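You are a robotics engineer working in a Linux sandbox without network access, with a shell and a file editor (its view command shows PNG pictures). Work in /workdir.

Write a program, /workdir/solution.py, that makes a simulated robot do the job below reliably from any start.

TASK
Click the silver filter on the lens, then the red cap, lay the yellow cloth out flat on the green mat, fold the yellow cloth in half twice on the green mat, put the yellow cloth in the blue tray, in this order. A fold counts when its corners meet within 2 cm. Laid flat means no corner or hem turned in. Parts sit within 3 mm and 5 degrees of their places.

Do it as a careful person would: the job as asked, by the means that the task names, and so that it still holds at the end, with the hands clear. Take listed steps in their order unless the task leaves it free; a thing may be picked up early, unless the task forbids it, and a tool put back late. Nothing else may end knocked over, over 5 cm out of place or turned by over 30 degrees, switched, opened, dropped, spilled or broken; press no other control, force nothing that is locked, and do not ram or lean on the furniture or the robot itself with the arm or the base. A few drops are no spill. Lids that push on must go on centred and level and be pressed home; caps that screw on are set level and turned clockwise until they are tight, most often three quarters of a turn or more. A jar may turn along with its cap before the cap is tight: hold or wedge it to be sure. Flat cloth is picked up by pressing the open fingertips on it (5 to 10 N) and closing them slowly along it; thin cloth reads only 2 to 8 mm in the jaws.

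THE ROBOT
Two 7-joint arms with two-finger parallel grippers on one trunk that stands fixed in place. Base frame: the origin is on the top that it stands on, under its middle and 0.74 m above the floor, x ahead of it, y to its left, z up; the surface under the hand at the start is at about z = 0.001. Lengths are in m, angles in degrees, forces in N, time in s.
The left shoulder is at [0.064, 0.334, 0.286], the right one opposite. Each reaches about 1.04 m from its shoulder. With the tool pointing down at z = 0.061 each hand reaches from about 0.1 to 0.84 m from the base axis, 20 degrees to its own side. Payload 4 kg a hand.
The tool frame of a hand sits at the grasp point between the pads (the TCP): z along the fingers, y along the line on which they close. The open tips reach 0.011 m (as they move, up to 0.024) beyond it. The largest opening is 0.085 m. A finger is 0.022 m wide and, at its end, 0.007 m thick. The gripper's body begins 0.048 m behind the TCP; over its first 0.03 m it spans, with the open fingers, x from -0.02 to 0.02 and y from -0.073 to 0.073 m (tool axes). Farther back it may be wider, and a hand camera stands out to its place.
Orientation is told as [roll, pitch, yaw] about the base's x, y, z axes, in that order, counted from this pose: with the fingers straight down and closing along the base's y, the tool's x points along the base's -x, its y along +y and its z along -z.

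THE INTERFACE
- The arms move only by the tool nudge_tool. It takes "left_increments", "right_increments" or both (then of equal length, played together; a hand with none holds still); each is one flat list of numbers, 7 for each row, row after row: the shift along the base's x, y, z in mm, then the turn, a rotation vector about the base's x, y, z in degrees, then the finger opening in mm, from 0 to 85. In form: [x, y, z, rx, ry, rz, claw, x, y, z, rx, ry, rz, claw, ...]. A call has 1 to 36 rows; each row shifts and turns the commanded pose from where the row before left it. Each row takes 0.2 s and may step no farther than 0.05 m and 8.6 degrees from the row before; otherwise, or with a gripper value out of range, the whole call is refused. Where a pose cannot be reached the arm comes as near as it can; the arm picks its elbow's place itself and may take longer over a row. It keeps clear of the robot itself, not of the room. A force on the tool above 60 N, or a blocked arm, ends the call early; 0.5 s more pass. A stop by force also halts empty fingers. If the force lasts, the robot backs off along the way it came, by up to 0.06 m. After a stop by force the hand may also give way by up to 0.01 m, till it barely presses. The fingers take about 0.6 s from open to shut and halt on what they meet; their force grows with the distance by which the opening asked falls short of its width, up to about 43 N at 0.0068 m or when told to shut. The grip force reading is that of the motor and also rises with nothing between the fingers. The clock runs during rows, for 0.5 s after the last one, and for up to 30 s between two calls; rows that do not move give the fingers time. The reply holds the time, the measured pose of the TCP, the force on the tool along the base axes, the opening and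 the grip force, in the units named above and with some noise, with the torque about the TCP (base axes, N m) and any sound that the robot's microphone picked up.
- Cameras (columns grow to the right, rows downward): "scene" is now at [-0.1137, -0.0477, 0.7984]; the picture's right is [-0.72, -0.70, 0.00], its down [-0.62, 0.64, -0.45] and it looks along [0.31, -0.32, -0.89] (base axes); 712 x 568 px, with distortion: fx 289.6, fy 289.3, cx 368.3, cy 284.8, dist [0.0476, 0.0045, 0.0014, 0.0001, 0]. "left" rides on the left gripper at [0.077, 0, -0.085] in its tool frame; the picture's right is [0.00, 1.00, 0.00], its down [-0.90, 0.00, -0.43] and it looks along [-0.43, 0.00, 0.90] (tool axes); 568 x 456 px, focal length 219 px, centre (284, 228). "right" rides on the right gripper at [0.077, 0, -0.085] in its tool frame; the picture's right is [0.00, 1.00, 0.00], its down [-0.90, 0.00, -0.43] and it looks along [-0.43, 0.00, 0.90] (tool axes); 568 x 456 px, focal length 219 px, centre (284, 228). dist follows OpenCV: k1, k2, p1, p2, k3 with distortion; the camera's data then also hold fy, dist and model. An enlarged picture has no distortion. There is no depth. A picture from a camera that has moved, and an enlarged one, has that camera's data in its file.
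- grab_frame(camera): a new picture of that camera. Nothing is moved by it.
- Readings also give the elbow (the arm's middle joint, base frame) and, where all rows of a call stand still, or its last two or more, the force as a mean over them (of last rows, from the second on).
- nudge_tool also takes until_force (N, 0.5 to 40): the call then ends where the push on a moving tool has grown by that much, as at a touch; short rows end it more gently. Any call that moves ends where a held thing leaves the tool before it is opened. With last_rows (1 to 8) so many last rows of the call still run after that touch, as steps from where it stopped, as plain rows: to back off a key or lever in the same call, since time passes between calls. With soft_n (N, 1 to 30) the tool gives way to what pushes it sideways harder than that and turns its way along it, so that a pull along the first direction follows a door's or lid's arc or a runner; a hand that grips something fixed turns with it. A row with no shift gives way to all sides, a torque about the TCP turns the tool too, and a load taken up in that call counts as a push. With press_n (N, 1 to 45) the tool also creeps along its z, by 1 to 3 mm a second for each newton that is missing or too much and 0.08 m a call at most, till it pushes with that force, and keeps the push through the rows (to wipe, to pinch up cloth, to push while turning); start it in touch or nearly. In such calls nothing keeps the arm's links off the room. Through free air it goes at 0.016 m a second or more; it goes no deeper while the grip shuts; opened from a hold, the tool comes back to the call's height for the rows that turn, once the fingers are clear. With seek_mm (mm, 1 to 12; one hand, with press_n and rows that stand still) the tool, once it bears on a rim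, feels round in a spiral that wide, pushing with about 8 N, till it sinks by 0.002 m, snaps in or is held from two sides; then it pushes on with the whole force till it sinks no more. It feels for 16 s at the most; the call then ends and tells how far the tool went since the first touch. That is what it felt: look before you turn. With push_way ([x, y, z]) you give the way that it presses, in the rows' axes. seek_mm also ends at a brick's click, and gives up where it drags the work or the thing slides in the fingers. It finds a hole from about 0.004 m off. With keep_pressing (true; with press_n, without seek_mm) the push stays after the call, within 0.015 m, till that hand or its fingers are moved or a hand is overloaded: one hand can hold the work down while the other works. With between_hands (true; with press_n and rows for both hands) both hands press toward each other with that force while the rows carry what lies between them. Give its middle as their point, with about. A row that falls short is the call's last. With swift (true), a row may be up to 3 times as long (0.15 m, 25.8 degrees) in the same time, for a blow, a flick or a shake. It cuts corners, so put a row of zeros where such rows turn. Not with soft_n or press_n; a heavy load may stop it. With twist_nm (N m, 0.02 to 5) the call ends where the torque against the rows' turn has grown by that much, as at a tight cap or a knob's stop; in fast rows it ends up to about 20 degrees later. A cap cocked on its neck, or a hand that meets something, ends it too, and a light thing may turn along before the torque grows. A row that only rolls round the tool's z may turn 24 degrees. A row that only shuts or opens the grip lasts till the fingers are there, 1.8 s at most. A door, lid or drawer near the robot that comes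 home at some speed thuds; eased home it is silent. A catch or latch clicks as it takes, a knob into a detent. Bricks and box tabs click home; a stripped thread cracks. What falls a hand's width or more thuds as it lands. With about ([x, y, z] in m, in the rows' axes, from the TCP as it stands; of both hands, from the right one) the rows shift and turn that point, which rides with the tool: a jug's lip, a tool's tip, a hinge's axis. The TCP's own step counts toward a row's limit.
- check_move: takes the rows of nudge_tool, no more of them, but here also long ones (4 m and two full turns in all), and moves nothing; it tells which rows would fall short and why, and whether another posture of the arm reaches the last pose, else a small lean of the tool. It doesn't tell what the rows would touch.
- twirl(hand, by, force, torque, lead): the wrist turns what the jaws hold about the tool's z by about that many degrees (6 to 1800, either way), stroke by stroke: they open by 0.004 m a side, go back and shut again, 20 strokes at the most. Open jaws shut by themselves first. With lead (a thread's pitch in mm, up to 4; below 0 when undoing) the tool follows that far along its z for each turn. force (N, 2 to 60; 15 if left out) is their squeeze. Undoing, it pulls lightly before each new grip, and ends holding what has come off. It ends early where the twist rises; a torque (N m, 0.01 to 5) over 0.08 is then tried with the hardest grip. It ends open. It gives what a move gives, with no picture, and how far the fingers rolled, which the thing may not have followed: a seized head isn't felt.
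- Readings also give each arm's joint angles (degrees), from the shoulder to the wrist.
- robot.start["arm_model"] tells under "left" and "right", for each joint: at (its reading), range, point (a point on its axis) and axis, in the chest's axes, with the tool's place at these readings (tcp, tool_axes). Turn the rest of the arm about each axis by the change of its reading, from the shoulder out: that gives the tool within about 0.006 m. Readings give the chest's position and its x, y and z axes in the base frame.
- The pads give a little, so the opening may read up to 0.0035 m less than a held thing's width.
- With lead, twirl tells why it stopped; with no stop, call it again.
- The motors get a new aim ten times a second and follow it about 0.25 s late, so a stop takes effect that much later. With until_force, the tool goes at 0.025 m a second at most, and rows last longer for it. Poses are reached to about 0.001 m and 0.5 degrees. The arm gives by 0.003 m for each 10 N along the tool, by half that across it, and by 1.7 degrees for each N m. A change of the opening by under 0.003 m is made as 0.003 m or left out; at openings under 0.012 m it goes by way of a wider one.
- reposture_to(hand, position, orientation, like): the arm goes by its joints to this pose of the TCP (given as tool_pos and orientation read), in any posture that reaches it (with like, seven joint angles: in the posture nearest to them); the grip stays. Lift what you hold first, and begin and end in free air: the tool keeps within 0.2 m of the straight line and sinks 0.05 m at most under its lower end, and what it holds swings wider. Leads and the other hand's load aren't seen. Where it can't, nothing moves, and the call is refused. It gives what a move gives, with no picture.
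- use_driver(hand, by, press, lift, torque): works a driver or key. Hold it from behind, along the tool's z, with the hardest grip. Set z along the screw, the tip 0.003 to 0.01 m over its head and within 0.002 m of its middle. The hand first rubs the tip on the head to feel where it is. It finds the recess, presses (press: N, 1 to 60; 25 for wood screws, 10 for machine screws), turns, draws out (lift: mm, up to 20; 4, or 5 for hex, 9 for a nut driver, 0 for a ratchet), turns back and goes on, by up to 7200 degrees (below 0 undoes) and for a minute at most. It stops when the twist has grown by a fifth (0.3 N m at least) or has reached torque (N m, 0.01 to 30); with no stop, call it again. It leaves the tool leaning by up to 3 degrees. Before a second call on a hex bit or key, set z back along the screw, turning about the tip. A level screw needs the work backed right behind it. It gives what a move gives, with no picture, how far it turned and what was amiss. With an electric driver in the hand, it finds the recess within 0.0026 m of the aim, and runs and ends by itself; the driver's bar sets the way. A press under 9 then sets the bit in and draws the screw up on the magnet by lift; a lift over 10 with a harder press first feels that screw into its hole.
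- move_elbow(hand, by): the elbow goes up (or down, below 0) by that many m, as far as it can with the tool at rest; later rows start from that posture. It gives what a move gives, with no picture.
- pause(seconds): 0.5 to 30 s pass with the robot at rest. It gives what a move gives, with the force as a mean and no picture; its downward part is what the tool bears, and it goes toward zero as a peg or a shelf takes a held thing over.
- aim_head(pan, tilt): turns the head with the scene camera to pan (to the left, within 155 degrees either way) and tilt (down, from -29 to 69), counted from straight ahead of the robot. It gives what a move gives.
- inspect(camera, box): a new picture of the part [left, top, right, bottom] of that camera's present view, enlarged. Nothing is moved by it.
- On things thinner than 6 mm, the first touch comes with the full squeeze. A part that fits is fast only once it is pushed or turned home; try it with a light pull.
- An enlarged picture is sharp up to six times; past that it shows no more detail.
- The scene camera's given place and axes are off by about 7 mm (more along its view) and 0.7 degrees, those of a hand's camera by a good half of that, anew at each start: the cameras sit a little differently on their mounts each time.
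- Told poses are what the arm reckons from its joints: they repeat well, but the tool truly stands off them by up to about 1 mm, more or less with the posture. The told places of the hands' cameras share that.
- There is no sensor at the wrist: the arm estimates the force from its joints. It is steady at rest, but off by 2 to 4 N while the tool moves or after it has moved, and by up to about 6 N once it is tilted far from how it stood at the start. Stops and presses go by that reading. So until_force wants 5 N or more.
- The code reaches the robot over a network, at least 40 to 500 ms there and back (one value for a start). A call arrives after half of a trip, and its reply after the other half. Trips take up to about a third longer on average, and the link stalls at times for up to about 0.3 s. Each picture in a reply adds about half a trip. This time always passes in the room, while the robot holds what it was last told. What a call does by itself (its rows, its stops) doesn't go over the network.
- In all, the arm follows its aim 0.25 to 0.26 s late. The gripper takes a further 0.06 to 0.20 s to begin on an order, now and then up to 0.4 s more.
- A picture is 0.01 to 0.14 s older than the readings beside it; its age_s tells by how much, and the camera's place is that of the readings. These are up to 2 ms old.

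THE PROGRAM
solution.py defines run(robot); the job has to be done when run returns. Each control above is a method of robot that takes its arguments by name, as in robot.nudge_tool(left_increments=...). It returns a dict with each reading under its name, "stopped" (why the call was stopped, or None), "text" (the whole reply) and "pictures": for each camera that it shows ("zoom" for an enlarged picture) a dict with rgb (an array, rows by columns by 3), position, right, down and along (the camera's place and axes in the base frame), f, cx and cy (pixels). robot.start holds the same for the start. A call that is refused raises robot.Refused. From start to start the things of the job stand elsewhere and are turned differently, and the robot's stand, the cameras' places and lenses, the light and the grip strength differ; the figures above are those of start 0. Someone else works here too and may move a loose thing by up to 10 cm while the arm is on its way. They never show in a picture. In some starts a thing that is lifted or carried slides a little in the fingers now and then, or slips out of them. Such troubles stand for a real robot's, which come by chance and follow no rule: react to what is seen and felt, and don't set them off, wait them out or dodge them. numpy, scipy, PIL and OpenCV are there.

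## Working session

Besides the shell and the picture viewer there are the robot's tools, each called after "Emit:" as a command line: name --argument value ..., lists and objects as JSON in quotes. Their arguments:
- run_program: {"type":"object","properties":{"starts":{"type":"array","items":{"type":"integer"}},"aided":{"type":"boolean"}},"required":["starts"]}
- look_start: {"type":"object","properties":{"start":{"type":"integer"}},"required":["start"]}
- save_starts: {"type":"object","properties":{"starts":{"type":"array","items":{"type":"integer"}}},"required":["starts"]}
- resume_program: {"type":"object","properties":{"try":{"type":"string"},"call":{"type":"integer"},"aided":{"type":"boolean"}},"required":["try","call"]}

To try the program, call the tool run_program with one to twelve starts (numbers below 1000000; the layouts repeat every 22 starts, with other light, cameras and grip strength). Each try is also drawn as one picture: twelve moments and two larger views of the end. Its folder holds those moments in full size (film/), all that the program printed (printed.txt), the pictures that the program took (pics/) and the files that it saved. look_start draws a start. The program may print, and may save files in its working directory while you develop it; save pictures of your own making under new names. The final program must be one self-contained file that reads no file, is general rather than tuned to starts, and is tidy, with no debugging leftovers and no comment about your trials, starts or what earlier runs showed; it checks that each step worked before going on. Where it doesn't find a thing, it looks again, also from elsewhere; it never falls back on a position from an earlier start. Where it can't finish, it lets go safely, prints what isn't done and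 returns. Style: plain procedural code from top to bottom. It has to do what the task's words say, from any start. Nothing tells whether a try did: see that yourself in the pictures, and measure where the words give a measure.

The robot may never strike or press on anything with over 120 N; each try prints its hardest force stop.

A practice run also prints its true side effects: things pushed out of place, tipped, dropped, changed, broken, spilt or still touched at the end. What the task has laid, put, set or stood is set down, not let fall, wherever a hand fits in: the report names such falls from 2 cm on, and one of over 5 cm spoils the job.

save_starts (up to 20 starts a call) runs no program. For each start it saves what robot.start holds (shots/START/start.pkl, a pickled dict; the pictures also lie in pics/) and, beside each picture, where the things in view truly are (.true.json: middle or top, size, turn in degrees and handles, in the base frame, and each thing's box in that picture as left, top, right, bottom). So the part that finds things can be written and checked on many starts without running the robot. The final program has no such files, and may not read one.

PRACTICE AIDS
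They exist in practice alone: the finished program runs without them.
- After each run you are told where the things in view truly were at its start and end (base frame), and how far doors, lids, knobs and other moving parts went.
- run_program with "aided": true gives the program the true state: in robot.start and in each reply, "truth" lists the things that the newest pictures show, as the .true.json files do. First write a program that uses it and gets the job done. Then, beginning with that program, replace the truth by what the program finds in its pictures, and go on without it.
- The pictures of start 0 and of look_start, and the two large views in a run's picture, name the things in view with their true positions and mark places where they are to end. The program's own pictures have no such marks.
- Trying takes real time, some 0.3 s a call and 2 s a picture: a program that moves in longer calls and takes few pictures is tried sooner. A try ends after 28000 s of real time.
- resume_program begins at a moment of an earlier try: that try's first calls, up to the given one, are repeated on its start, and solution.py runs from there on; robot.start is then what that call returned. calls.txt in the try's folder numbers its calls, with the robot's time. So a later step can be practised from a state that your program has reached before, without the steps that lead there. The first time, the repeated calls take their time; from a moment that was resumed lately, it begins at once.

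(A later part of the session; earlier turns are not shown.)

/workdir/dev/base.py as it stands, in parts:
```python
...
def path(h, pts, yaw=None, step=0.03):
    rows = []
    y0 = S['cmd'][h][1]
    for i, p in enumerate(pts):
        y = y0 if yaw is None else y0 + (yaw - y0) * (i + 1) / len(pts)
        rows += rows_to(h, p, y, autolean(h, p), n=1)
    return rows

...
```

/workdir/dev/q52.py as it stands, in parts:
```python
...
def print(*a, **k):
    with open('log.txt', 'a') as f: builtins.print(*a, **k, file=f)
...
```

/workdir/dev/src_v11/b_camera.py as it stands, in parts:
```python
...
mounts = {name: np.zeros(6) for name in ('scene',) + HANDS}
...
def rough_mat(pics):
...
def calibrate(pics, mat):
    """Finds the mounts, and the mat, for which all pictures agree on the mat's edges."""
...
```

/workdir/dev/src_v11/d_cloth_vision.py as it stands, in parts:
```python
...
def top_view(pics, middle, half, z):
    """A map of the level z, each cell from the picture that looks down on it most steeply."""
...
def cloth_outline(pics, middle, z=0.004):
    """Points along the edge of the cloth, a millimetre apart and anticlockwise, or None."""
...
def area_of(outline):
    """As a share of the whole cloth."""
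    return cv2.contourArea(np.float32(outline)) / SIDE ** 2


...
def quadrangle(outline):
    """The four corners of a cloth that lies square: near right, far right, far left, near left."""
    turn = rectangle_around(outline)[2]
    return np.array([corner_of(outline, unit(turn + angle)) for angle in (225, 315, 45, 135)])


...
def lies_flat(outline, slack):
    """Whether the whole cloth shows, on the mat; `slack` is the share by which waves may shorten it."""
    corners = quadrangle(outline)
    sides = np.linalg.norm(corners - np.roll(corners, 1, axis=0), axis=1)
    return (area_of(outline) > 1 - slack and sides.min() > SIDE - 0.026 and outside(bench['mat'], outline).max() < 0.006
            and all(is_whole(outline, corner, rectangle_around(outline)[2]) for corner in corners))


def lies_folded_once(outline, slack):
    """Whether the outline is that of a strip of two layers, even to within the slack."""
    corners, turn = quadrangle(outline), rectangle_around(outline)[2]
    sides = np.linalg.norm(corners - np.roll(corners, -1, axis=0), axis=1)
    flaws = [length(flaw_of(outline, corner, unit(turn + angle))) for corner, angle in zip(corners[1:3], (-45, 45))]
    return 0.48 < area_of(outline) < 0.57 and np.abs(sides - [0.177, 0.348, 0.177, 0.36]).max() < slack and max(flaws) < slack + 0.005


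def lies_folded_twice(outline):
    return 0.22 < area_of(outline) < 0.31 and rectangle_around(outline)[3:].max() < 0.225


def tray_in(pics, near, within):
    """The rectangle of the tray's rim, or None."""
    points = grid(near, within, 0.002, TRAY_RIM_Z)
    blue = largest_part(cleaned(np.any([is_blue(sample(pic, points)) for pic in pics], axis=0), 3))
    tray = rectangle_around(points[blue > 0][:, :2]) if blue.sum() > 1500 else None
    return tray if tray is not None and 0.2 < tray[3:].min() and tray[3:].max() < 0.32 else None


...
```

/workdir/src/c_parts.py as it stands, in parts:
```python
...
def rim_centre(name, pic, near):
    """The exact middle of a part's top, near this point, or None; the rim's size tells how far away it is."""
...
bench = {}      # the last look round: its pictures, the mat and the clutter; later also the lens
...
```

Emit:
run_program --starts '[176,178,180,182,184,186,187,189,191,193,195,197]'

```text
start 176: the program ran to its end; ended at 621 s after 225 calls; force stops 0; side effects: none; picture: runs/146_start176/film.png
truly, at the start (base frame, m): zoom lens middle [0.356, -0.072, 0.033], turned 12.0 degrees; silver filter middle [0.258, -0.094, 0.011], turned -125.0 degrees; red cap middle [0.036, -0.14, 0.008], turned 4.0 degrees; yellow cloth middle [0.236, -0.431, 0.012], its own corners [[0.077, -0.447, 0.014], [0.158, -0.63, 0.003], [0.346, -0.377, 0.003], [0.374, -0.277, 0.01]], 43% lying open; green mat top [0.228, -0.43, 0.002], turned 90.0 degrees; lens tray top [0.141, -0.83, 0.004], turned -92.0 degrees; white stock carton middle [0.558, -0.6, 0.038], turned -84.0 degrees; white stock carton middle [0.57, -0.678, 0.038], turned -93.0 degrees; dusting brush middle [0.549, -0.481, 0.004], turned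 -65.0 degrees; dust blower middle [0.568, -0.37, 0.063], turned 90.0 degrees; white stock carton middle [0.558, -0.756, 0.038], turned -88.0 degrees; white stock carton middle [0.563, -0.24, 0.03], turned -86.0 degrees; white stock carton middle [0.57, -0.834, 0.038], turned -99.0 degrees
truly, at the end (base frame, m): zoom lens middle [0.355, -0.081, 0.033], turned 12.0 degrees; silver filter middle [0.355, -0.081, 0.067], turned -139.0 degrees; red cap middle [0.036, -0.14, 0.008], turned 4.0 degrees; yellow cloth middle [0.236, -0.431, 0.012], its own corners [[0.077, -0.447, 0.014], [0.158, -0.63, 0.003], [0.346, -0.377, 0.003], [0.374, -0.277, 0.01]], 43% lying open; green mat top [0.228, -0.43, 0.002], turned 90.0 degrees; lens tray top [0.141, -0.83, 0.004], turned -92.0 degrees; white stock carton middle [0.563, -0.24, 0.03], turned -86.0 degrees; wiring chart middle [0.517, 0.315, 0.133], turned -90.0 degrees; blue patch plug middle [0.138, 0.095, 0.008], turned -25.0 degrees; green patch plug middle [0.103, 0.12, 0.008], turned -25.0 degrees; yellow patch plug middle [0.068, 0.075, 0.008], turned -25.0 degrees; dust blower middle [0.568, -0.37, 0.063], turned 90.0 degrees; white patch plug middle [0.033, 0.13, 0.008], turned -25.0 degrees; red patch plug middle [-0.002, 0.085, 0.008], turned -25.0 degrees
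Stopped, as the filter has slipped or the lens has moved. Not done: click the filter on the lens; click the cap on; lay the cloth flat; fold the cloth twice; put the cloth in the tray.

start 178: the program ran to its end; ended at 461 s after 176 calls; force stops 0; side effects: none; picture: runs/146_start178/film.png
truly, at the start (base frame, m): zoom lens middle [0.224, -0.127, 0.033], turned 80.0 degrees; silver filter middle [0.352, -0.07, 0.011], turned 91.0 degrees; red cap middle [0.133, -0.03, 0.007], turned -67.0 degrees; yellow cloth middle [0.205, -0.415, 0.012], its own corners [[0.057, -0.475, 0.016], [0.184, -0.629, 0.003], [0.297, -0.334, 0.003], [0.296, -0.23, 0.011]], 43% lying open; green mat top [0.228, -0.43, 0.002], turned 90.0 degrees; lens tray top [0.195, -0.834, 0.004], turned -86.0 degrees; white stock carton middle [0.558, -0.6, 0.038], turned -84.0 degrees; dusting brush middle [0.548, -0.481, 0.004], turned -65.0 degrees; dust blower middle [0.568, -0.37, 0.063], turned 90.0 degrees; white stock carton middle [0.563, -0.24, 0.03], turned -86.0 degrees; white stock carton middle [0.57, -0.678, 0.038], turned -93.0 degrees; wiring chart middle [0.517, 0.315, 0.133], turned -90.0 degrees
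truly, at the end (base frame, m): zoom lens middle [0.223, -0.127, 0.033], turned 80.0 degrees; silver filter middle [0.223, -0.127, 0.067], turned 108.0 degrees; red cap middle [0.223, -0.127, 0.075], turned -99.0 degrees; yellow cloth middle [0.198, -0.833, 0.009], its own corners [[0.276, -0.74, 0.005], [0.279, -0.758, 0.005], [0.28, -0.742, 0.008], [0.282, -0.742, 0.006]], 27% lying open; green mat top [0.228, -0.43, 0.002], turned 90.0 degrees; lens tray top [0.195, -0.834, 0.004], turned -86.0 degrees; wiring chart middle [0.517, 0.315, 0.133], turned -90.0 degrees; blue tray middle [0.195, -0.834, 0.014], turned -86.0 degrees; white stock carton middle [0.558, -0.756, 0.038], turned -88.0 degrees; white stock carton middle [0.57, -0.678, 0.038], turned -93.0 degrees; blue patch plug middle [0.138, 0.095, 0.008], turned -25.0 degrees; white stock carton middle [0.558, -0.6, 0.038], turned -84.0 degrees; green patch plug middle [0.103, 0.12, 0.008], turned -25.0 degrees

start 180: the program ran to its end; ended at 495 s after 184 calls; force stops 0; side effects: none; picture: runs/146_start180/film.png
truly, at the start (base frame, m): zoom lens middle [0.031, -0.12, 0.033], turned -42.0 degrees; silver filter middle [0.328, -0.086, 0.011], turned -64.0 degrees; red cap middle [0.101, -0.037, 0.007], turned -78.0 degrees; yellow cloth middle [0.282, -0.451, 0.012], its own corners [[0.162, -0.557, 0.015], [0.334, -0.658, 0.003], [0.341, -0.345, 0.003], [0.306, -0.246, 0.011]], 42% lying open; green mat top [0.228, -0.43, 0.002], turned 90.0 degrees; lens tray top [0.109, -0.834, 0.004], turned -89.0 degrees; white stock carton middle [0.558, -0.6, 0.038], turned -84.0 degrees; dust blower middle [0.568, -0.37, 0.063], turned 90.0 degrees; dusting brush middle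 [0.549, -0.481, 0.004], turned -65.0 degrees; white stock carton middle [0.57, -0.678, 0.038], turned -93.0 degrees; white stock carton middle [0.563, -0.24, 0.03], turned -86.0 degrees; white stock carton middle [0.558, -0.756, 0.038], turned -88.0 degrees; wiring chart middle [0.517, 0.315, 0.133], turned -90.0 degrees
truly, at the end (base frame, m): zoom lens middle [0.032, -0.12, 0.033], turned -42.0 degrees; silver filter middle [0.032, -0.12, 0.067], turned -19.0 degrees; red cap middle [0.032, -0.12, 0.075], turned -47.0 degrees; yellow cloth middle [0.113, -0.837, 0.009], its own corners [[0.184, -0.734, 0.006], [0.19, -0.746, 0.006], [0.183, -0.745, 0.01], [0.185, -0.745, 0.009]], 25% lying open; green mat top [0.228, -0.43, 0.002], turned 90.0 degrees; lens tray top [0.109, -0.834, 0.004], turned -89.0 degrees; wiring chart middle [0.517, 0.315, 0.133], turned -90.0 degrees; blue tray middle [0.109, -0.834, 0.014], turned -89.0 degrees; white stock carton middle [0.558, -0.756, 0.038], turned -88.0 degrees; blue patch plug middle [0.138, 0.095, 0.008], turned -25.0 degrees; white stock carton middle [0.57, -0.678, 0.038], turned -93.0 degrees; white stock carton middle [0.558, -0.6, 0.038], turned -84.0 degrees; green patch plug middle [0.103, 0.12, 0.008], turned -25.0 degrees

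start 182: the program ran to its end; ended at 464 s after 174 calls; force stops 0; side effects: none; picture: runs/146_start182/film.png
truly, at the start (base frame, m): zoom lens middle [0.15, -0.025, 0.033], turned -154.0 degrees; silver filter middle [0.165, -0.125, 0.011], turned -53.0 degrees; red cap middle [0.01, -0.111, 0.007], turned 165.0 degrees; yellow cloth middle [0.192, -0.4, 0.012], its own corners [[0.048, -0.47, 0.015], [0.187, -0.614, 0.003], [0.277, -0.312, 0.003], [0.269, -0.208, 0.011]], 43% lying open; green mat top [0.228, -0.43, 0.002], turned 90.0 degrees; lens tray top [0.103, -0.839, 0.004], turned -91.0 degrees; white stock carton middle [0.558, -0.6, 0.038], turned -84.0 degrees; white stock carton middle [0.57, -0.678, 0.038], turned -93.0 degrees; dusting brush middle [0.548, -0.481, 0.004], turned -65.0 degrees; white stock carton middle [0.558, -0.756, 0.038], turned -88.0 degrees; dust blower middle [0.568, -0.37, 0.063], turned 90.0 degrees; white stock carton middle [0.57, -0.834, 0.038], turned -99.0 degrees; white stock carton middle [0.563, -0.24, 0.03], turned -86.0 degrees
truly, at the end (base frame, m): zoom lens middle [0.15, -0.026, 0.033], turned -154.0 degrees; silver filter middle [0.15, -0.026, 0.067], turned -56.0 degrees; red cap middle [0.15, -0.026, 0.075], turned -179.0 degrees; yellow cloth middle [0.103, -0.848, 0.011], its own corners [[0.163, -0.742, 0.005], [0.186, -0.76, 0.013], [0.171, -0.752, 0.01], [0.172, -0.752, 0.008]], 26% lying open; green mat top [0.228, -0.43, 0.002], turned 90.0 degrees; lens tray top [0.103, -0.839, 0.004], turned -91.0 degrees; wiring chart middle [0.517, 0.315, 0.133], turned -90.0 degrees; blue tray middle [0.103, -0.839, 0.014], turned -91.0 degrees; white stock carton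 middle [0.558, -0.756, 0.038], turned -88.0 degrees; blue patch plug middle [0.138, 0.095, 0.008], turned -25.0 degrees; white stock carton middle [0.57, -0.678, 0.038], turned -93.0 degrees; white stock carton middle [0.558, -0.6, 0.038], turned -84.0 degrees; green patch plug middle [0.103, 0.12, 0.008], turned -25.0 degrees

start 184: the program ran to its end; ended at 512 s after 175 calls; force stops 0; side effects: none; picture: runs/146_start184/film.png
truly, at the start (base frame, m): zoom lens middle [0.32, -0.108, 0.033], turned 14.0 degrees; silver filter middle [0.175, -0.077, 0.011], turned -94.0 degrees; red cap middle [0.033, -0.103, 0.007], turned -178.0 degrees; yellow cloth middle [0.24, -0.431, 0.012], its own corners [[0.087, -0.478, 0.015], [0.202, -0.643, 0.003], [0.339, -0.359, 0.003], [0.346, -0.254, 0.01]], 43% lying open; lens tray top [0.243, -0.833, 0.004], turned -88.0 degrees; white stock carton middle [0.563, -0.24, 0.03], turned -86.0 degrees; white stock carton middle [0.558, -0.6, 0.038], turned -84.0 degrees; white stock carton middle [0.57, -0.678, 0.038], turned -93.0 degrees; dusting brush middle [0.548, -0.481, 0.004], turned -65.0 degrees; dust blower middle [0.568, -0.37, 0.063], turned 90.0 degrees; white stock carton middle [0.558, -0.756, 0.038], turned -88.0 degrees; white stock carton middle [0.57, -0.834, 0.038], turned -99.0 degrees; wiring chart middle [0.517, 0.315, 0.133], turned -90.0 degrees; blue patch plug middle [0.138, 0.095, 0.008], turned -25.0 degrees
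truly, at the end (base frame, m): zoom lens middle [0.32, -0.11, 0.033], turned 13.0 degrees; silver filter middle [0.32, -0.11, 0.067], turned -131.0 degrees; red cap middle [0.32, -0.11, 0.075], turned -150.0 degrees; yellow cloth middle [0.239, -0.838, 0.01], its own corners [[0.307, -0.734, 0.006], [0.306, -0.745, 0.005], [0.308, -0.744, 0.012], [0.309, -0.739, 0.008]], 25% lying open; green mat top [0.228, -0.43, 0.002], turned 90.0 degrees; lens tray top [0.243, -0.833, 0.004], turned -88.0 degrees; wiring chart middle [0.517, 0.315, 0.133], turned -90.0 degrees; blue tray middle [0.243, -0.833, 0.014], turned -88.0 degrees; white stock carton middle [0.558, -0.756, 0.038], turned -88.0 degrees; white stock carton middle [0.57, -0.678, 0.038], turned -93.0 degrees; white stock carton middle [0.558, -0.6, 0.038], turned -84.0 degrees; blue patch plug middle [0.138, 0.095, 0.008], turned -25.0 degrees; green patch plug middle [0.103, 0.12, 0.008], turned -25.0 degrees

start 186: the program ran to its end; ended at 701 s after 272 calls; force stops 0; side effects: none; picture: runs/146_start186/film.png
truly, at the start (base frame, m): zoom lens middle [0.255, -0.07, 0.033], turned -179.0 degrees; silver filter middle [0.011, -0.098, 0.012], turned 156.0 degrees; red cap middle [0.167, 0.002, 0.007], turned 136.0 degrees; yellow cloth middle [0.239, -0.358, 0.012], its own corners [[0.098, -0.435, 0.015], [0.244, -0.572, 0.003], [0.32, -0.267, 0.003], [0.306, -0.163, 0.01]], 43% lying open; green mat top [0.228, -0.38, 0.002], turned 90.0 degrees; lens tray top [0.137, -0.777, 0.004], turned -89.0 degrees; white stock carton middle [0.558, -0.55, 0.038], turned -84.0 degrees; white stock carton middle [0.57, -0.628, 0.038], turned -93.0 degrees; white stock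 carton middle [0.558, -0.706, 0.038], turned -88.0 degrees; white stock carton middle [0.57, -0.784, 0.038], turned -99.0 degrees; dusting brush middle [0.548, -0.431, 0.004], turned -65.0 degrees; white stock carton middle [0.563, -0.19, 0.03], turned -86.0 degrees; dust blower middle [0.568, -0.32, 0.063], turned 90.0 degrees
truly, at the end (base frame, m): zoom lens middle [0.254, -0.071, 0.033], turned 179.0 degrees; silver filter middle [0.252, -0.075, 0.077], turned -51.0 degrees; red cap middle [0.167, 0.002, 0.007], turned 136.0 degrees; yellow cloth middle [0.239, -0.358, 0.012], its own corners [[0.098, -0.435, 0.015], [0.244, -0.572, 0.003], [0.32, -0.267, 0.003], [0.306, -0.163, 0.01]], 43% lying open; green mat top [0.228, -0.38, 0.002], turned 90.0 degrees; lens tray top [0.137, -0.777, 0.004], turned -89.0 degrees; blue patch plug middle [0.138, 0.145, 0.008], turned -25.0 degrees; yellow patch plug middle [0.068, 0.125, 0.008], turned -25.0 degrees; wiring chart middle [0.517, 0.365, 0.133], turned -90.0 degrees; green patch plug middle [0.103, 0.17, 0.008], turned -25.0 degrees; white stock carton middle [0.563, -0.19, 0.03], turned -86.0 degrees; red patch plug middle [-0.002, 0.135, 0.008], turned -25.0 degrees; white patch plug middle [0.033, 0.18, 0.008], turned -25.0 degrees; dust blower middle [0.568, -0.32, 0.063], turned 90.0 degrees
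Stopped, as the filter is not centred on the lens. Not done: click the filter on the lens; click the cap on; lay the cloth flat; fold the cloth twice; put the cloth in the tray.

start 187: the program ran to its end; ended at 534 s after 199 calls; force stops 0; side effects: none; picture: runs/146_start187/film.png
truly, at the start (base frame, m): zoom lens middle [0.29, -0.135, 0.033], turned 160.0 degrees; silver filter middle [0.143, -0.12, 0.011], turned -12.0 degrees; red cap middle [0.167, 0.017, 0.007], turned 60.0 degrees; yellow cloth middle [0.202, -0.45, 0.012], its own corners [[0.063, -0.529, 0.015], [0.211, -0.664, 0.003], [0.282, -0.356, 0.003], [0.266, -0.253, 0.011]], 43% lying open; green mat top [0.228, -0.43, 0.002], turned 90.0 degrees; lens tray top [0.16, -0.837, 0.004], turned -90.0 degrees; white stock carton middle [0.563, -0.24, 0.03], turned -86.0 degrees; white stock carton middle [0.558, -0.6, 0.038], turned -84.0 degrees; dust blower middle [0.568, -0.37, 0.063], turned 90.0 degrees; dusting brush middle [0.548, -0.481, 0.004], turned -65.0 degrees; white stock carton middle [0.57, -0.678, 0.038], turned -93.0 degrees; white stock carton middle [0.558, -0.756, 0.038], turned -88.0 degrees
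truly, at the end (base frame, m): zoom lens middle [0.29, -0.132, 0.033], turned 161.0 degrees; silver filter middle [0.29, -0.132, 0.067], turned -27.0 degrees; red cap middle [0.29, -0.132, 0.075], turned 28.0 degrees; yellow cloth middle [0.158, -0.841, 0.01], its own corners [[0.227, -0.731, 0.006], [0.235, -0.745, 0.008], [0.217, -0.745, 0.009], [0.223, -0.747, 0.009]], 26% lying open; green mat top [0.228, -0.43, 0.002], turned 90.0 degrees; lens tray top [0.16, -0.837, 0.004], turned -90.0 degrees; wiring chart middle [0.517, 0.315, 0.133], turned -90.0 degrees; blue tray middle [0.16, -0.837, 0.014], turned -90.0 degrees; white stock carton middle [0.558, -0.756, 0.038], turned -88.0 degrees; white stock carton middle [0.57, -0.678, 0.038], turned -93.0 degrees; blue patch plug middle [0.138, 0.095, 0.008], turned -25.0 degrees; white stock carton middle [0.558, -0.6, 0.038], turned -84.0 degrees; green patch plug middle [0.103, 0.12, 0.008], turned -25.0 degrees

start 189: the program ran to its end; ended at 1530 s after 518 calls; force stops 0; side effects: none; picture: runs/146_start189/film.png
truly, at the start (base frame, m): zoom lens middle [0.218, -0.102, 0.033], turned -106.0 degrees; silver filter middle [0.383, -0.082, 0.011], turned 40.0 degrees; red cap middle [0.118, -0.02, 0.007], turned -52.0 degrees; yellow cloth middle [0.237, -0.42, 0.012], its own corners [[0.108, -0.515, 0.015], [0.271, -0.631, 0.003], [0.306, -0.319, 0.003], [0.278, -0.217, 0.011]], 43% lying open; green mat top [0.228, -0.43, 0.002], turned 90.0 degrees; lens tray top [0.142, -0.832, 0.004], turned -95.0 degrees; dust blower middle [0.568, -0.37, 0.063], turned 90.0 degrees; dusting brush middle [0.549, -0.481, 0.004], turned -65.0 degrees; white stock carton middle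 [0.558, -0.6, 0.038], turned -84.0 degrees; white stock carton middle [0.57, -0.678, 0.038], turned -93.0 degrees; white stock carton middle [0.563, -0.24, 0.03], turned -86.0 degrees; white stock carton middle [0.558, -0.756, 0.038], turned -88.0 degrees
truly, at the end (base frame, m): zoom lens middle [0.219, -0.102, 0.033], turned -106.0 degrees; silver filter middle [0.219, -0.102, 0.067], turned 51.0 degrees; red cap middle [0.219, -0.102, 0.075], turned -81.0 degrees; yellow cloth middle [0.274, -0.302, 0.011], its own corners [[0.133, -0.495, 0.012], [0.441, -0.406, 0.003], [0.401, -0.144, 0.009], [0.151, -0.226, 0.008]], 66% lying open; green mat top [0.228, -0.43, 0.002], turned 90.0 degrees; lens tray top [0.142, -0.832, 0.004], turned -95.0 degrees; yellow patch plug middle [0.068, 0.075, 0.008], turned -25.0 degrees; blue patch plug middle [0.138, 0.095, 0.008], turned -25.0 degrees; blue tray middle [0.142, -0.832, 0.014], turned -95.0 degrees; red patch plug middle [-0.002, 0.085, 0.008], turned -25.0 degrees; green patch plug middle [0.103, 0.12, 0.008], turned -25.0 degrees; white stock carton middle [0.563, -0.24, 0.03], turned -86.0 degrees
Stopped, as too many tries with the cloth. Not done: lay the cloth flat; fold the cloth twice; put the cloth in the tray.

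start 191: the program ran to its end; ended at 448 s after 177 calls; force stops 0; side effects: none; picture: runs/146_start191/film.png
truly, at the start (base frame, m): zoom lens middle [0.247, -0.045, 0.034], turned 142.0 degrees; silver filter middle [0.051, 0.086, 0.011], turned 100.0 degrees; red cap middle [0.146, 0.046, 0.007], turned -160.0 degrees; yellow cloth middle [0.268, -0.36, 0.012], its own corners [[0.114, -0.404, 0.015], [0.228, -0.571, 0.003], [0.367, -0.287, 0.003], [0.376, -0.183, 0.011]], 43% lying open; green mat top [0.228, -0.33, 0.002], turned 90.0 degrees; lens tray top [0.156, -0.736, 0.004], turned -89.0 degrees; white stock carton middle [0.558, -0.5, 0.038], turned -84.0 degrees; white stock carton middle [0.57, -0.578, 0.038], turned -93.0 degrees; dusting brush middle [0.549, -0.381, 0.004], turned -65.0 degrees; dust blower middle [0.568, -0.27, 0.063], turned 90.0 degrees; white stock carton middle [0.558, -0.656, 0.038], turned -88.0 degrees; white stock carton middle [0.563, -0.14, 0.03], turned -86.0 degrees; white stock carton middle [0.57, -0.734, 0.038], turned -99.0 degrees
truly, at the end (base frame, m): zoom lens middle [0.246, -0.045, 0.034], turned 142.0 degrees; silver filter middle [0.246, -0.043, 0.068], turned 65.0 degrees; red cap middle [0.246, -0.043, 0.077], turned -173.0 degrees; yellow cloth middle [0.162, -0.744, 0.01], its own corners [[0.232, -0.641, 0.006], [0.244, -0.658, 0.011], [0.229, -0.652, 0.009], [0.219, -0.655, 0.008]], 25% lying open; green mat top [0.228, -0.33, 0.002], turned 90.0 degrees; lens tray top [0.156, -0.736, 0.004], turned -89.0 degrees; blue tray middle [0.156, -0.736, 0.014], turned -89.0 degrees; wiring chart middle [0.517, 0.415, 0.133], turned -90.0 degrees; blue patch plug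 middle [0.138, 0.195, 0.008], turned -25.0 degrees; green patch plug middle [0.103, 0.22, 0.008], turned -25.0 degrees; white stock carton middle [0.558, -0.656, 0.038], turned -88.0 degrees; white stock carton middle [0.57, -0.578, 0.038], turned -93.0 degrees; white stock carton middle [0.558, -0.5, 0.038], turned -84.0 degrees; yellow patch plug middle [0.068, 0.175, 0.008], turned -25.0 degrees

start 193: the program ran to its end; ended at 574 s after 206 calls; force stops 0; side effects: none; picture: runs/146_start193/film.png
truly, at the start (base frame, m): zoom lens middle [0.316, -0.112, 0.033], turned -94.0 degrees; silver filter middle [0.22, -0.07, 0.011], turned 57.0 degrees; red cap middle [0.136, -0.069, 0.007], turned -68.0 degrees; yellow cloth middle [0.259, -0.412, 0.012], its own corners [[0.101, -0.443, 0.015], [0.199, -0.618, 0.003], [0.364, -0.349, 0.003], [0.383, -0.247, 0.011]], 43% lying open; green mat top [0.228, -0.43, 0.002], turned 90.0 degrees; lens tray top [0.256, -0.835, 0.004], turned -85.0 degrees; white stock carton middle [0.558, -0.6, 0.038], turned -84.0 degrees; white stock carton middle [0.57, -0.678, 0.038], turned -93.0 degrees; dusting brush middle [0.548, -0.481, 0.004], turned -65.0 degrees; white stock carton middle [0.563, -0.24, 0.03], turned -86.0 degrees; dust blower middle [0.568, -0.37, 0.063], turned 90.0 degrees; white stock carton middle [0.558, -0.756, 0.038], turned -88.0 degrees; white stock carton middle [0.57, -0.834, 0.038], turned -99.0 degrees; wiring chart middle [0.517, 0.315, 0.133], turned -90.0 degrees
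truly, at the end (base frame, m): zoom lens middle [0.314, -0.112, 0.033], turned -94.0 degrees; silver filter middle [0.314, -0.112, 0.067], turned 42.0 degrees; red cap middle [0.314, -0.112, 0.075], turned -72.0 degrees; yellow cloth middle [0.255, -0.839, 0.012], its own corners [[0.316, -0.736, 0.007], [0.315, -0.742, 0.005], [0.317, -0.737, 0.009], [0.323, -0.758, 0.008]], 25% lying open; green mat top [0.228, -0.43, 0.002], turned 90.0 degrees; lens tray top [0.256, -0.835, 0.004], turned -85.0 degrees; wiring chart middle [0.517, 0.315, 0.133], turned -90.0 degrees; blue tray middle [0.256, -0.835, 0.014], turned -85.0 degrees; white stock carton middle [0.558, -0.756, 0.038], turned -88.0 degrees; white stock carton middle [0.57, -0.678, 0.038], turned -93.0 degrees; white stock carton middle [0.558, -0.6, 0.038], turned -84.0 degrees; blue patch plug middle [0.138, 0.095, 0.008], turned -25.0 degrees; white stock carton middle [0.57, -0.834, 0.038], turned -99.0 degrees; green patch plug middle [0.103, 0.12, 0.008], turned -25.0 degrees

start 195: the program ran to its end; ended at 481 s after 176 calls; force stops 0; side effects: none; picture: runs/146_start195/film.png
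truly, at the start (base frame, m): zoom lens middle [0.258, -0.1, 0.033], turned 176.0 degrees; silver filter middle [0.188, -0.049, 0.011], turned 4.0 degrees; red cap middle [0.019, -0.102, 0.007], turned 128.0 degrees; yellow cloth middle [0.245, -0.418, 0.012], its own corners [[0.103, -0.492, 0.015], [0.246, -0.633, 0.003], [0.327, -0.327, 0.003], [0.316, -0.224, 0.01]], 43% lying open; green mat top [0.228, -0.43, 0.002], turned 90.0 degrees; lens tray top [0.148, -0.835, 0.004], turned -90.0 degrees; white stock carton middle [0.558, -0.6, 0.038], turned -84.0 degrees; white stock carton middle [0.57, -0.678, 0.038], turned -93.0 degrees; dusting brush middle [0.549, -0.481, 0.004], turned -65.0 degrees; white stock carton middle [0.558, -0.756, 0.038], turned -88.0 degrees; dust blower middle [0.568, -0.37, 0.063], turned 90.0 degrees; white stock carton middle [0.57, -0.834, 0.038], turned -99.0 degrees; white stock carton middle [0.563, -0.24, 0.03], turned -86.0 degrees
truly, at the end (base frame, m): zoom lens middle [0.257, -0.101, 0.033], turned 177.0 degrees; silver filter middle [0.257, -0.101, 0.067], turned -10.0 degrees; red cap middle [0.257, -0.101, 0.075], turned 160.0 degrees; yellow cloth middle [0.145, -0.839, 0.013], its own corners [[0.214, -0.736, 0.005], [0.214, -0.783, 0.005], [0.22, -0.738, 0.012], [0.233, -0.735, 0.007]], 27% lying open; green mat top [0.228, -0.43, 0.002], turned 90.0 degrees; lens tray top [0.148, -0.835, 0.004], turned -90.0 degrees; wiring chart middle [0.517, 0.315, 0.133], turned -90.0 degrees; blue tray middle [0.148, -0.835, 0.014], turned -90.0 degrees; white stock carton middle [0.558, -0.756, 0.038], turned -88.0 degrees; white stock carton middle [0.57, -0.678, 0.038], turned -93.0 degrees; blue patch plug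 middle [0.138, 0.095, 0.008], turned -25.0 degrees; white stock carton middle [0.558, -0.6, 0.038], turned -84.0 degrees; green patch plug middle [0.103, 0.12, 0.008], turned -25.0 degrees

start 197: the program ran to its end; ended at 837 s after 297 calls; force stops 0; side effects: none; picture: runs/146_start197/film.png
truly, at the start (base frame, m): zoom lens middle [0.221, -0.414, 0.033], turned -91.0 degrees; silver filter middle [0.351, -0.466, 0.011], turned 24.0 degrees; red cap middle [0.262, -0.517, 0.007], turned 67.0 degrees; yellow cloth middle [0.142, -0.064, 0.012], its own corners [[0.24, 0.064, 0.015], [0.051, 0.131, 0.003], [0.105, -0.181, 0.003], [0.16, -0.269, 0.011]], 43% lying open; green mat top [0.172, -0.07, 0.002], turned -90.0 degrees; lens tray top [0.306, 0.344, 0.004], turned 88.0 degrees; red patch plug middle [0.402, -0.585, 0.008], turned 155.0 degrees; yellow patch plug middle [0.332, -0.575, 0.008], turned 155.0 degrees; white patch plug middle [0.367, -0.63, 0.008], turned 155.0 degrees; green patch plug middle [0.297, -0.62, 0.008], turned 155.0 degrees; blue patch plug middle [0.262, -0.595, 0.008], turned 155.0 degrees
truly, at the end (base frame, m): zoom lens middle [0.221, -0.413, 0.033], turned -90.0 degrees; silver filter middle [0.221, -0.413, 0.067], turned 26.0 degrees; red cap middle [0.221, -0.413, 0.075], turned 80.0 degrees; yellow cloth middle [0.307, 0.347, 0.011], its own corners [[0.217, 0.268, 0.005], [0.213, 0.288, 0.007], [0.22, 0.258, 0.007], [0.235, 0.26, 0.015]], 27% lying open; green mat top [0.172, -0.07, 0.002], turned -90.0 degrees; lens tray top [0.314, 0.339, 0.004], turned 87.0 degrees; blue tray middle [0.314, 0.339, 0.014], turned 87.0 degrees; yellow patch plug middle [0.332, -0.575,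 0.008], turned 155.0 degrees; red patch plug middle [0.402, -0.585, 0.008], turned 155.0 degrees; blue patch plug middle [0.262, -0.595, 0.008], turned 155.0 degrees; white patch plug middle [0.367, -0.63, 0.008], turned 155.0 degrees; green patch plug middle [0.297, -0.62, 0.008], turned 155.0 degrees
```

```bash
cd /workdir; cat dev/v.py; for s in 176 186; do echo == $s; cut -c1-170 runs/146_start$s/calls.txt | sed -n 28,75p; done; ls runs/146_start176/pics | grep png | tr '\n' ' '
```

```text
# v.py RUN cols scale n1 n2 ... | 'zoom' : sheet of the program's pictures
import sys,glob,cv2,numpy as np,os
run,cols,s=sys.argv[1],int(sys.argv[2]),float(sys.argv[3]); ims=[]
fs=sorted(glob.glob(f'/workdir/runs/{run}/pics/*.png'))
sel=[]
for a in sys.argv[4:]:
    if a.isdigit(): sel+=[f for f in fs if int(os.path.basename(f).split('_')[0])==int(a)]
    else:
        k,*r=a.split(':'); L=[f for f in fs if k in os.path.basename(f)]; sel+=L[slice(*[int(x) if x else None for x in r])] if r else L
for f in sel:
    v=cv2.resize(cv2.imread(f),(int(568*s),int(456*s)),interpolation=cv2.INTER_AREA); cv2.putText(v,os.path.basename(f)[:-4],(3,14),0,0.45,(255,255,255)); ims.append(v)
while len(ims)%cols: ims.append(0*ims[0])
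cv2.imwrite('/workdir/my/m.png',np.vstack([np.hstack(ims[i:i+cols]) for i in range(0,len(ims),cols)]))
== 176
28 81.7 s nudge_tool
29 84.3 s nudge_tool
30 86.1 s nudge_tool
31 87.4 s nudge_tool
32 87.5 s inspect
33 88.7 s nudge_tool
34 89.9 s nudge_tool
35 104.2 s reposture_to
36 104.3 s grab_frame
37 108.1 s reposture_to
38 108.2 s grab_frame
39 120.6 s reposture_to
40 120.7 s grab_frame
41 124.8 s reposture_to
42 124.9 s grab_frame
43 128.4 s reposture_to
44 128.5 s grab_frame
45 131.8 s reposture_to
46 131.9 s grab_frame
47 138.2 s reposture_to
48 138.3 s grab_frame
49 142.2 s reposture_to
50 142.3 s grab_frame
51 153.8 s reposture_to
52 171.3 s reposture_to
53 172.3 s nudge_tool
54 172.4 s inspect
55 173.7 s nudge_tool
56 176.0 s nudge_tool
57 177.7 s nudge_tool
58 179.7 s nudge_tool
59 179.8 s inspect
60 180.2 s inspect
61 181.5 s nudge_tool
62 182.5 s nudge_tool
63 184.3 s nudge_tool
64 185.5 s nudge_tool
65 187.1 s nudge_tool
66 188.1 s nudge_tool
67 190.7 s reposture_to
68 190.8 s grab_frame
69 194.6 s reposture_to
70 194.7 s grab_frame
71 207.1 s reposture_to
72 207.2 s grab_frame
73 211.9 s reposture_to
74 212.2 s grab_frame
75 215.6 s reposture_to
== 186
28 83.6 s inspect
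29 85.6 s nudge_tool
30 88.5 s nudge_tool
31 90.1 s nudge_tool
32 91.3 s nudge_tool
33 91.5 s inspect
34 93.1 s nudge_tool
35 99.2 s reposture_to
36 108.4 s reposture_to
37 108.6 s grab_frame
38 112.4 s reposture_to
39 112.5 s grab_frame
40 125.0 s reposture_to
41 125.1 s grab_frame
42 129.8 s reposture_to
43 129.9 s grab_frame
44 133.4 s reposture_to
45 133.5 s grab_frame
46 134.8 s nudge_tool
47 138.1 s reposture_to
48 138.2 s grab_frame
49 144.6 s reposture_to
50 144.7 s grab_frame
51 148.5 s reposture_to
52 148.7 s grab_frame
53 160.3 s reposture_to
54 177.8 s reposture_to
55 179.2 s nudge_tool
56 179.3 s inspect
57 180.6 s nudge_tool
58 182.4 s nudge_tool
59 184.1 s nudge_tool
60 186.2 s nudge_tool
61 186.3 s inspect
62 186.9 s inspect
63 188.2 s nudge_tool
64 189.3 s nudge_tool
65 191.1 s nudge_tool
66 192.7 s nudge_tool
67 193.9 s nudge_tool
68 195.0 s nudge_tool
69 197.8 s reposture_to
70 197.9 s grab_frame
71 201.7 s reposture_to
72 201.8 s grab_frame
73 214.2 s reposture_to
74 214.3 s grab_frame
75 219.0 s reposture_to
000_left.png 000_right.png 000_scene.png 004_right.png 006_right.png 009_right.png 011_right.png 014_scene.png 016_left.png 019_left.png 021_left.png 027_zoom.png 033_zoom.png 034_zoom.png 041_zoom.png 046_right.png 048_right.png 051_right.png 053_right.png 056_scene.png 058_left.png 061_left.png 063_left.png 069_zoom.png 074_zoom.png 075_zoom.png 084_right.png 087_right.png 090_right.png 092_right.png 094_scene.png 096_left.png 098_left.png 101_left.png 106_zoom.png 111_zoom.png 112_zoom.png 121_right.png 123_right.png 126_right.png 128_right.png 130_scene.png 132_left.png 134_left.png 136_left.png 142_zoom.png 147_zoom.png 148_zoom.png 157_right.png 159_right.png 161_right.png 164_right.png 166_scene.png 168_left.png 170_left.png 172_left.png 177_zoom.png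 183_zoom.png 184_zoom.png 192_right.png 194_right.png 197_right.png 199_right.png 201_scene.png 203_left.png 205_left.png 207_left.png 212_zoom.png 217_zoom.png 218_zoom.png 227_right.png 229_right.png 231_right.png 234_right.png 236_scene.png 238_left.png 240_left.png 242_left.png 247_zoom.png 252_zoom.png 253_zoom.png 
```

View /workdir/runs/146_start176/film.png

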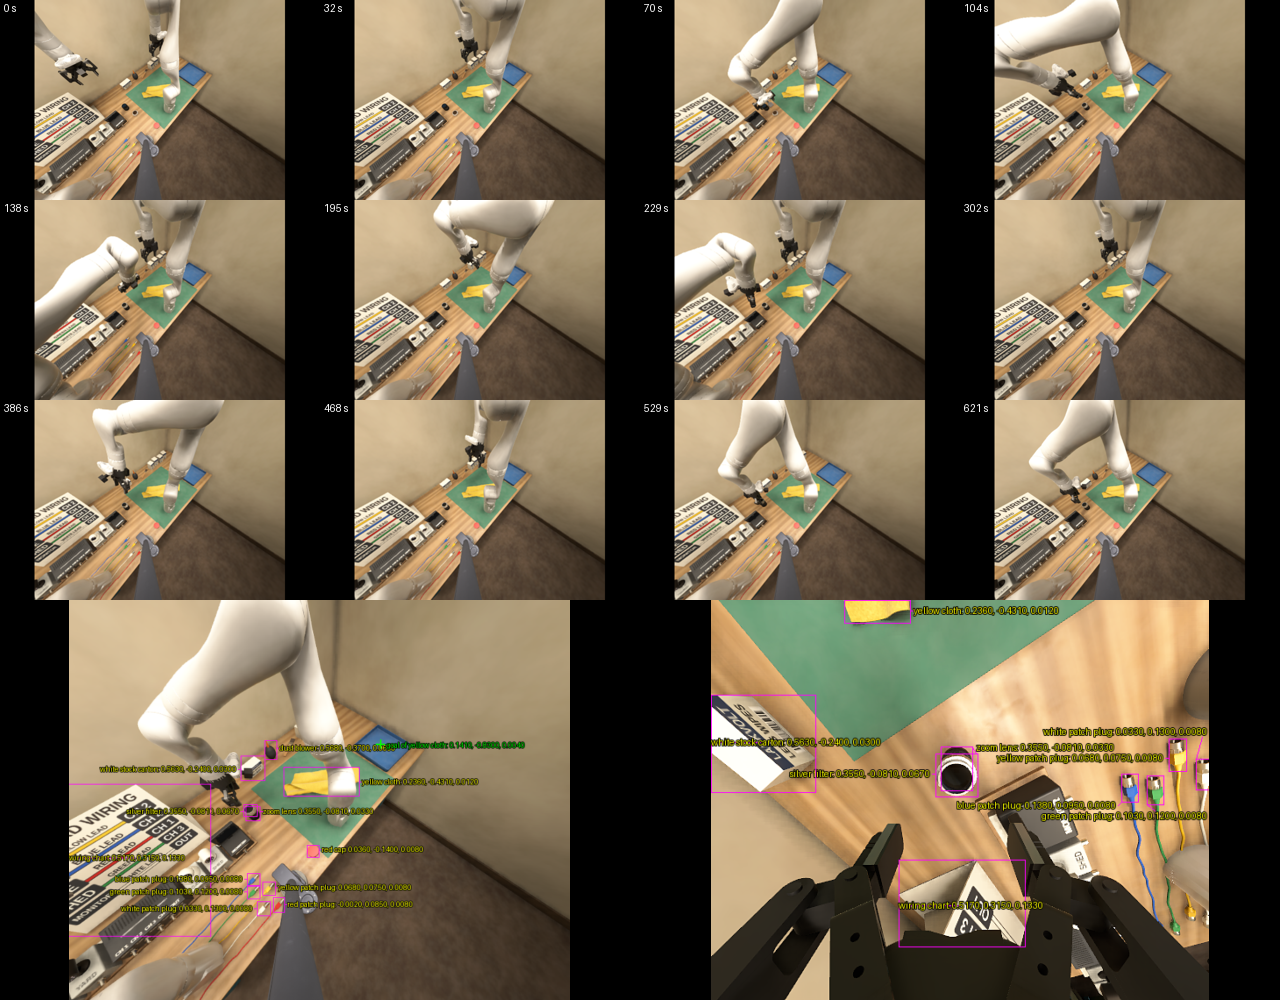

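```bash
cd /workdir; python3 dev/v.py 146_start176 5 0.45 zoom:0:10; cp my/m.png my/a.png; python3 dev/v.py 146_start186 5 0.45 zoom:0:25; python3 -c "
import cv2,numpy as np
cv2.imwrite('my/m.png',np.vstack([cv2.imread('my/a.png'),cv2.imread('my/m.png')]))"
```

```text
(no output)
```

View /workdir/my/m.png

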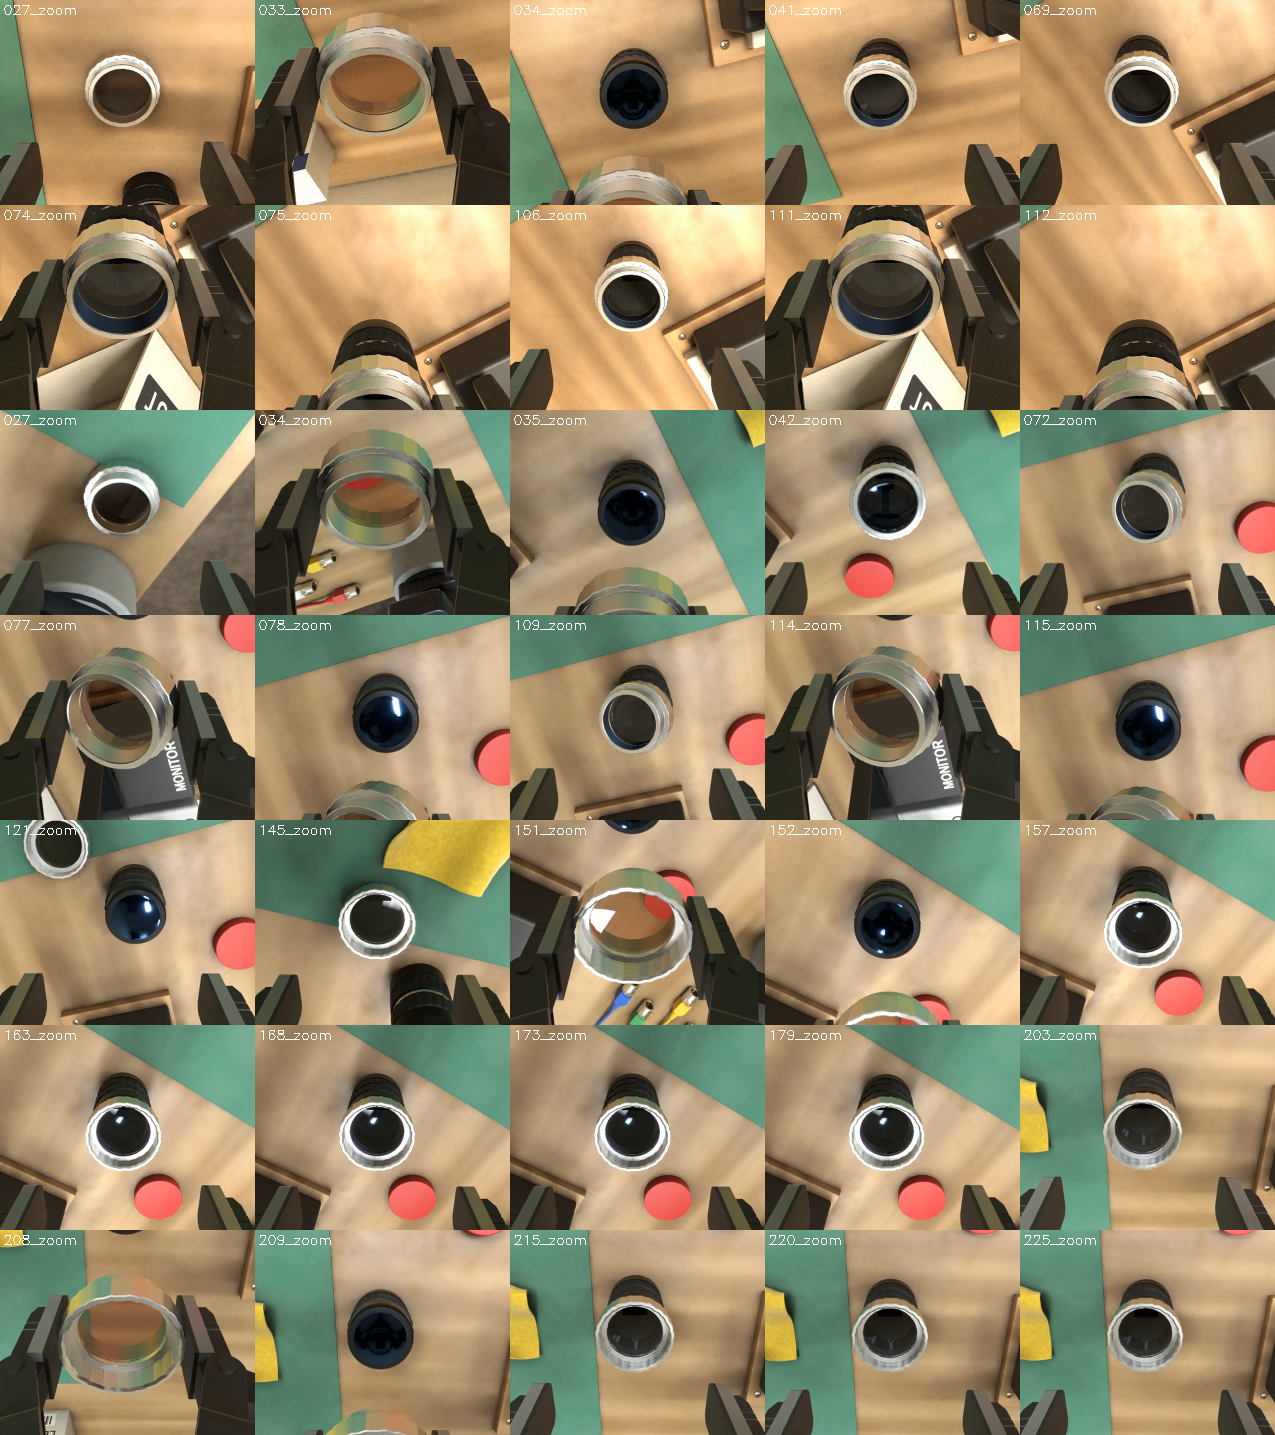

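```bash
cd /workdir; cat runs/146_start186/pics/034_zoom.json | tr -d ' \n'; echo; cat > dev/rp.py <<'E'
import sys,json,glob,cv2,numpy as np,os
sys.path.insert(0,'/workdir'); import solution as S
np.set_printoptions(precision=4,suppress=True,linewidth=200)
def load(f):
    j=json.load(open(f[:-4]+'.json')); d={k:(np.array(v) if isinstance(v,list) else v) for k,v in j.items()}
    d['rgb']=cv2.imread(f)[...,::-1].copy(); n=f.split('_')[-1][:-4]; d['name']=n; d['n']=int(os.path.basename(f).split('_')[0]); return d
def files(run): return sorted(glob.glob(f'/workdir/runs/{run}/pics/*.png'),key=lambda f:int(os.path.basename(f).split('_')[0]))
def surveyed(run):
    for k in S.mounts: S.mounts[k]=np.zeros(6)
    pics=[load(f) for f in files(run) if not os.path.basename(f).startswith('000')][:8]
    mat=S.calibrate(pics,S.rough_mat(pics)); S.bench.update(mat=mat,pics=pics); return pics
def pic(run,n,name=None):
    p=load([f for f in files(run) if int(os.path.basename(f).split('_')[0])==n][0]); p['name']=name or p['name']; return p
E
cat > dev/r1.py <<'E'
from rp import *
for run,hand,ns,part,lens in (('146_start176','right',(27,33,34,41),(.258,-.094,.022),(.356,-.072,.066)),('146_start186','left',(27,34,35,42),(.011,-.098,.023),(.255,-.07,.066))):
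    surveyed(run)
    for h in ('right','left'):
        P=[pic(run,n,h) for n in ns]
        axes=[np.column_stack([p['right'],p['down'],p['along']]) for p in P]
        print(run,h,[p['position'] for p in P])
        print(' part',S.rim_centre('filter',P[0],np.array(part)))
        p=P[1]; c=p['position']+p['along']*0.12; print(' held',S.rim_centre('filter',p,c), p['along'])
        print(' lens',S.rim_centre('lens',P[2],np.array(lens)),' top',S.rim_centre('filter',P[3],np.array([*lens[:2],.078])))
E
cd dev; python3 r1.py
```

```text
{"position":[0.3077,-0.1009,0.242],"right":[-0.4954,-0.8686,0.0044],"down":[-0.7552,0.4332,0.492],"along":[-0.4292,0.2404,-0.8707],"f":656.4,"cx":285.5,"cy":45.0,"age_s":0.046}
146_start176 right [array([ 0.1801, -0.0942,  0.1899]), array([ 0.3093, -0.0622,  0.2454]), array([ 0.3091, -0.0623,  0.2455]), array([ 0.2773, -0.0528,  0.2484])]
 part [ 0.256  -0.0939  0.0233]
 held None [ 0.4203 -0.1074 -0.901 ]
 lens [ 0.3539 -0.0717  0.0667]  top [ 0.3536 -0.0769  0.0782]
146_start176 left [array([ 0.1801, -0.0942,  0.1899]), array([ 0.3093, -0.0622,  0.2454]), array([ 0.3091, -0.0623,  0.2455]), array([ 0.2773, -0.0528,  0.2484])]
 part [ 0.2569 -0.0939  0.0191]
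 held None [ 0.4203 -0.1074 -0.901 ]
 lens [ 0.3547 -0.0718  0.0626]  top [ 0.3544 -0.0771  0.0742]
146_start186 right [array([ 0.053 , -0.1724,  0.1852]), array([ 0.3077, -0.1009,  0.242 ]), array([ 0.3077, -0.1009,  0.2422]), array([ 0.3331, -0.114 ,  0.2397])]
 part [ 0.0119 -0.0988  0.024 ]
 held None [-0.4292  0.2404 -0.8707]
 lens [ 0.2583 -0.0717  0.0702]  top [ 0.2672 -0.0776  0.0867]
146_start186 left [array([ 0.053 , -0.1724,  0.1852]), array([ 0.3077, -0.1009,  0.242 ]), array([ 0.3077, -0.1009,  0.2422]), array([ 0.3331, -0.114 ,  0.2397])]
 part [ 0.0099 -0.0968  0.0215]
 held None [-0.4292  0.2404 -0.8707]
 lens [ 0.2554 -0.0711  0.0676]  top [ 0.2645 -0.077   0.0843]
```

```bash
cd /workdir; cat > dev/r2.py <<'E'
from rp import *
run=sys.argv[1]; pics=surveyed(run); S.bench['tray']=S.tray_in(pics,S.bench['mat'][:2],0.75)
F=files(run); names=[f.split('_')[-1][:-4] for f in F]; ims=[]
for i in range(10,len(F)-2):
    if names[i]=='scene' and names[i+1] in S.HANDS and names[i+2] in S.HANDS and names[i+3:i+4]!=['zzz']:
        P=[load(F[i+1]),load(F[i+2])]
        if i+3<len(F) and names[i+3] in S.HANDS: P.append(load(F[i+3]))
        lane=S.bench['mat'][1]+0.07*np.sign(-S.bench['mat'][1]-0.2)
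        O=S.cloth_outline(P,(0.3,lane))
        if O is None: continue
        S.bench['views']=P
        Q=S.quadrangle(O); sides=np.linalg.norm(Q-np.roll(Q,-1,0),axis=1)
        print(P[0]['n'],'a%.3f'%S.area_of(O),(1000*sides).round(),S.lies_flat(O,0.04),S.lies_folded_once(O,0.015),S.lies_folded_twice(O))
        pts,v=S.top_view(P,(0.28,lane),0.3,0.004); v=cv2.resize(np.ascontiguousarray(v[::-1,:,::-1].astype(np.uint8)),(250,250),interpolation=cv2.INTER_AREA)
        cv2.putText(v,'%d a%.2f'%(P[0]['n'],S.area_of(O)),(3,14),0,0.45,(255,255,255)); ims.append(v)
while len(ims)%5: ims.append(0*ims[0])
cv2.imwrite('/workdir/my/%s.png'%(sys.argv[2] if len(sys.argv)>2 else 'm'),np.vstack([np.hstack(ims[i:i+5]) for i in range(0,len(ims),5)]))
E
cd dev; python3 r2.py 146_start189
```

```text
65 a0.435 [202. 343. 135. 310.] False False False
94 a0.961 [331. 351. 335. 337.] True False False
121 a0.979 [343. 354. 340. 343.] True False False
151 a0.522 [176. 356. 155. 363.] False False False
176 a0.514 [158. 353. 163. 299.] False False False
201 a0.539 [293. 316. 265. 217.] False False False
227 a0.440 [258. 177. 214. 369.] False False False
246 a0.464 [295. 164. 199. 413.] False False False
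272 a0.359 [229. 413.  29. 343.] False False False
297 a0.262 [ 37. 412.  56. 409.] False False False
323 a0.328 [ 66. 368.  13. 403.] False False False
350 a0.294 [163. 254. 121. 305.] False False False
374 a0.324 [ 82. 381.  27. 354.] False False False
397 a0.369 [228. 243.  96. 347.] False False False
419 a0.252 [ 86. 295.  44. 292.] False False False
445 a0.398 [190. 292. 205. 236.] False False False
469 a0.747 [272. 311. 236. 347.] False False False
493 a0.974 [323. 334. 317. 332.] False False False
517 a0.863 [277. 328. 324. 355.] False False False
534 a0.844 [262. 335. 284. 352.] False False False
```

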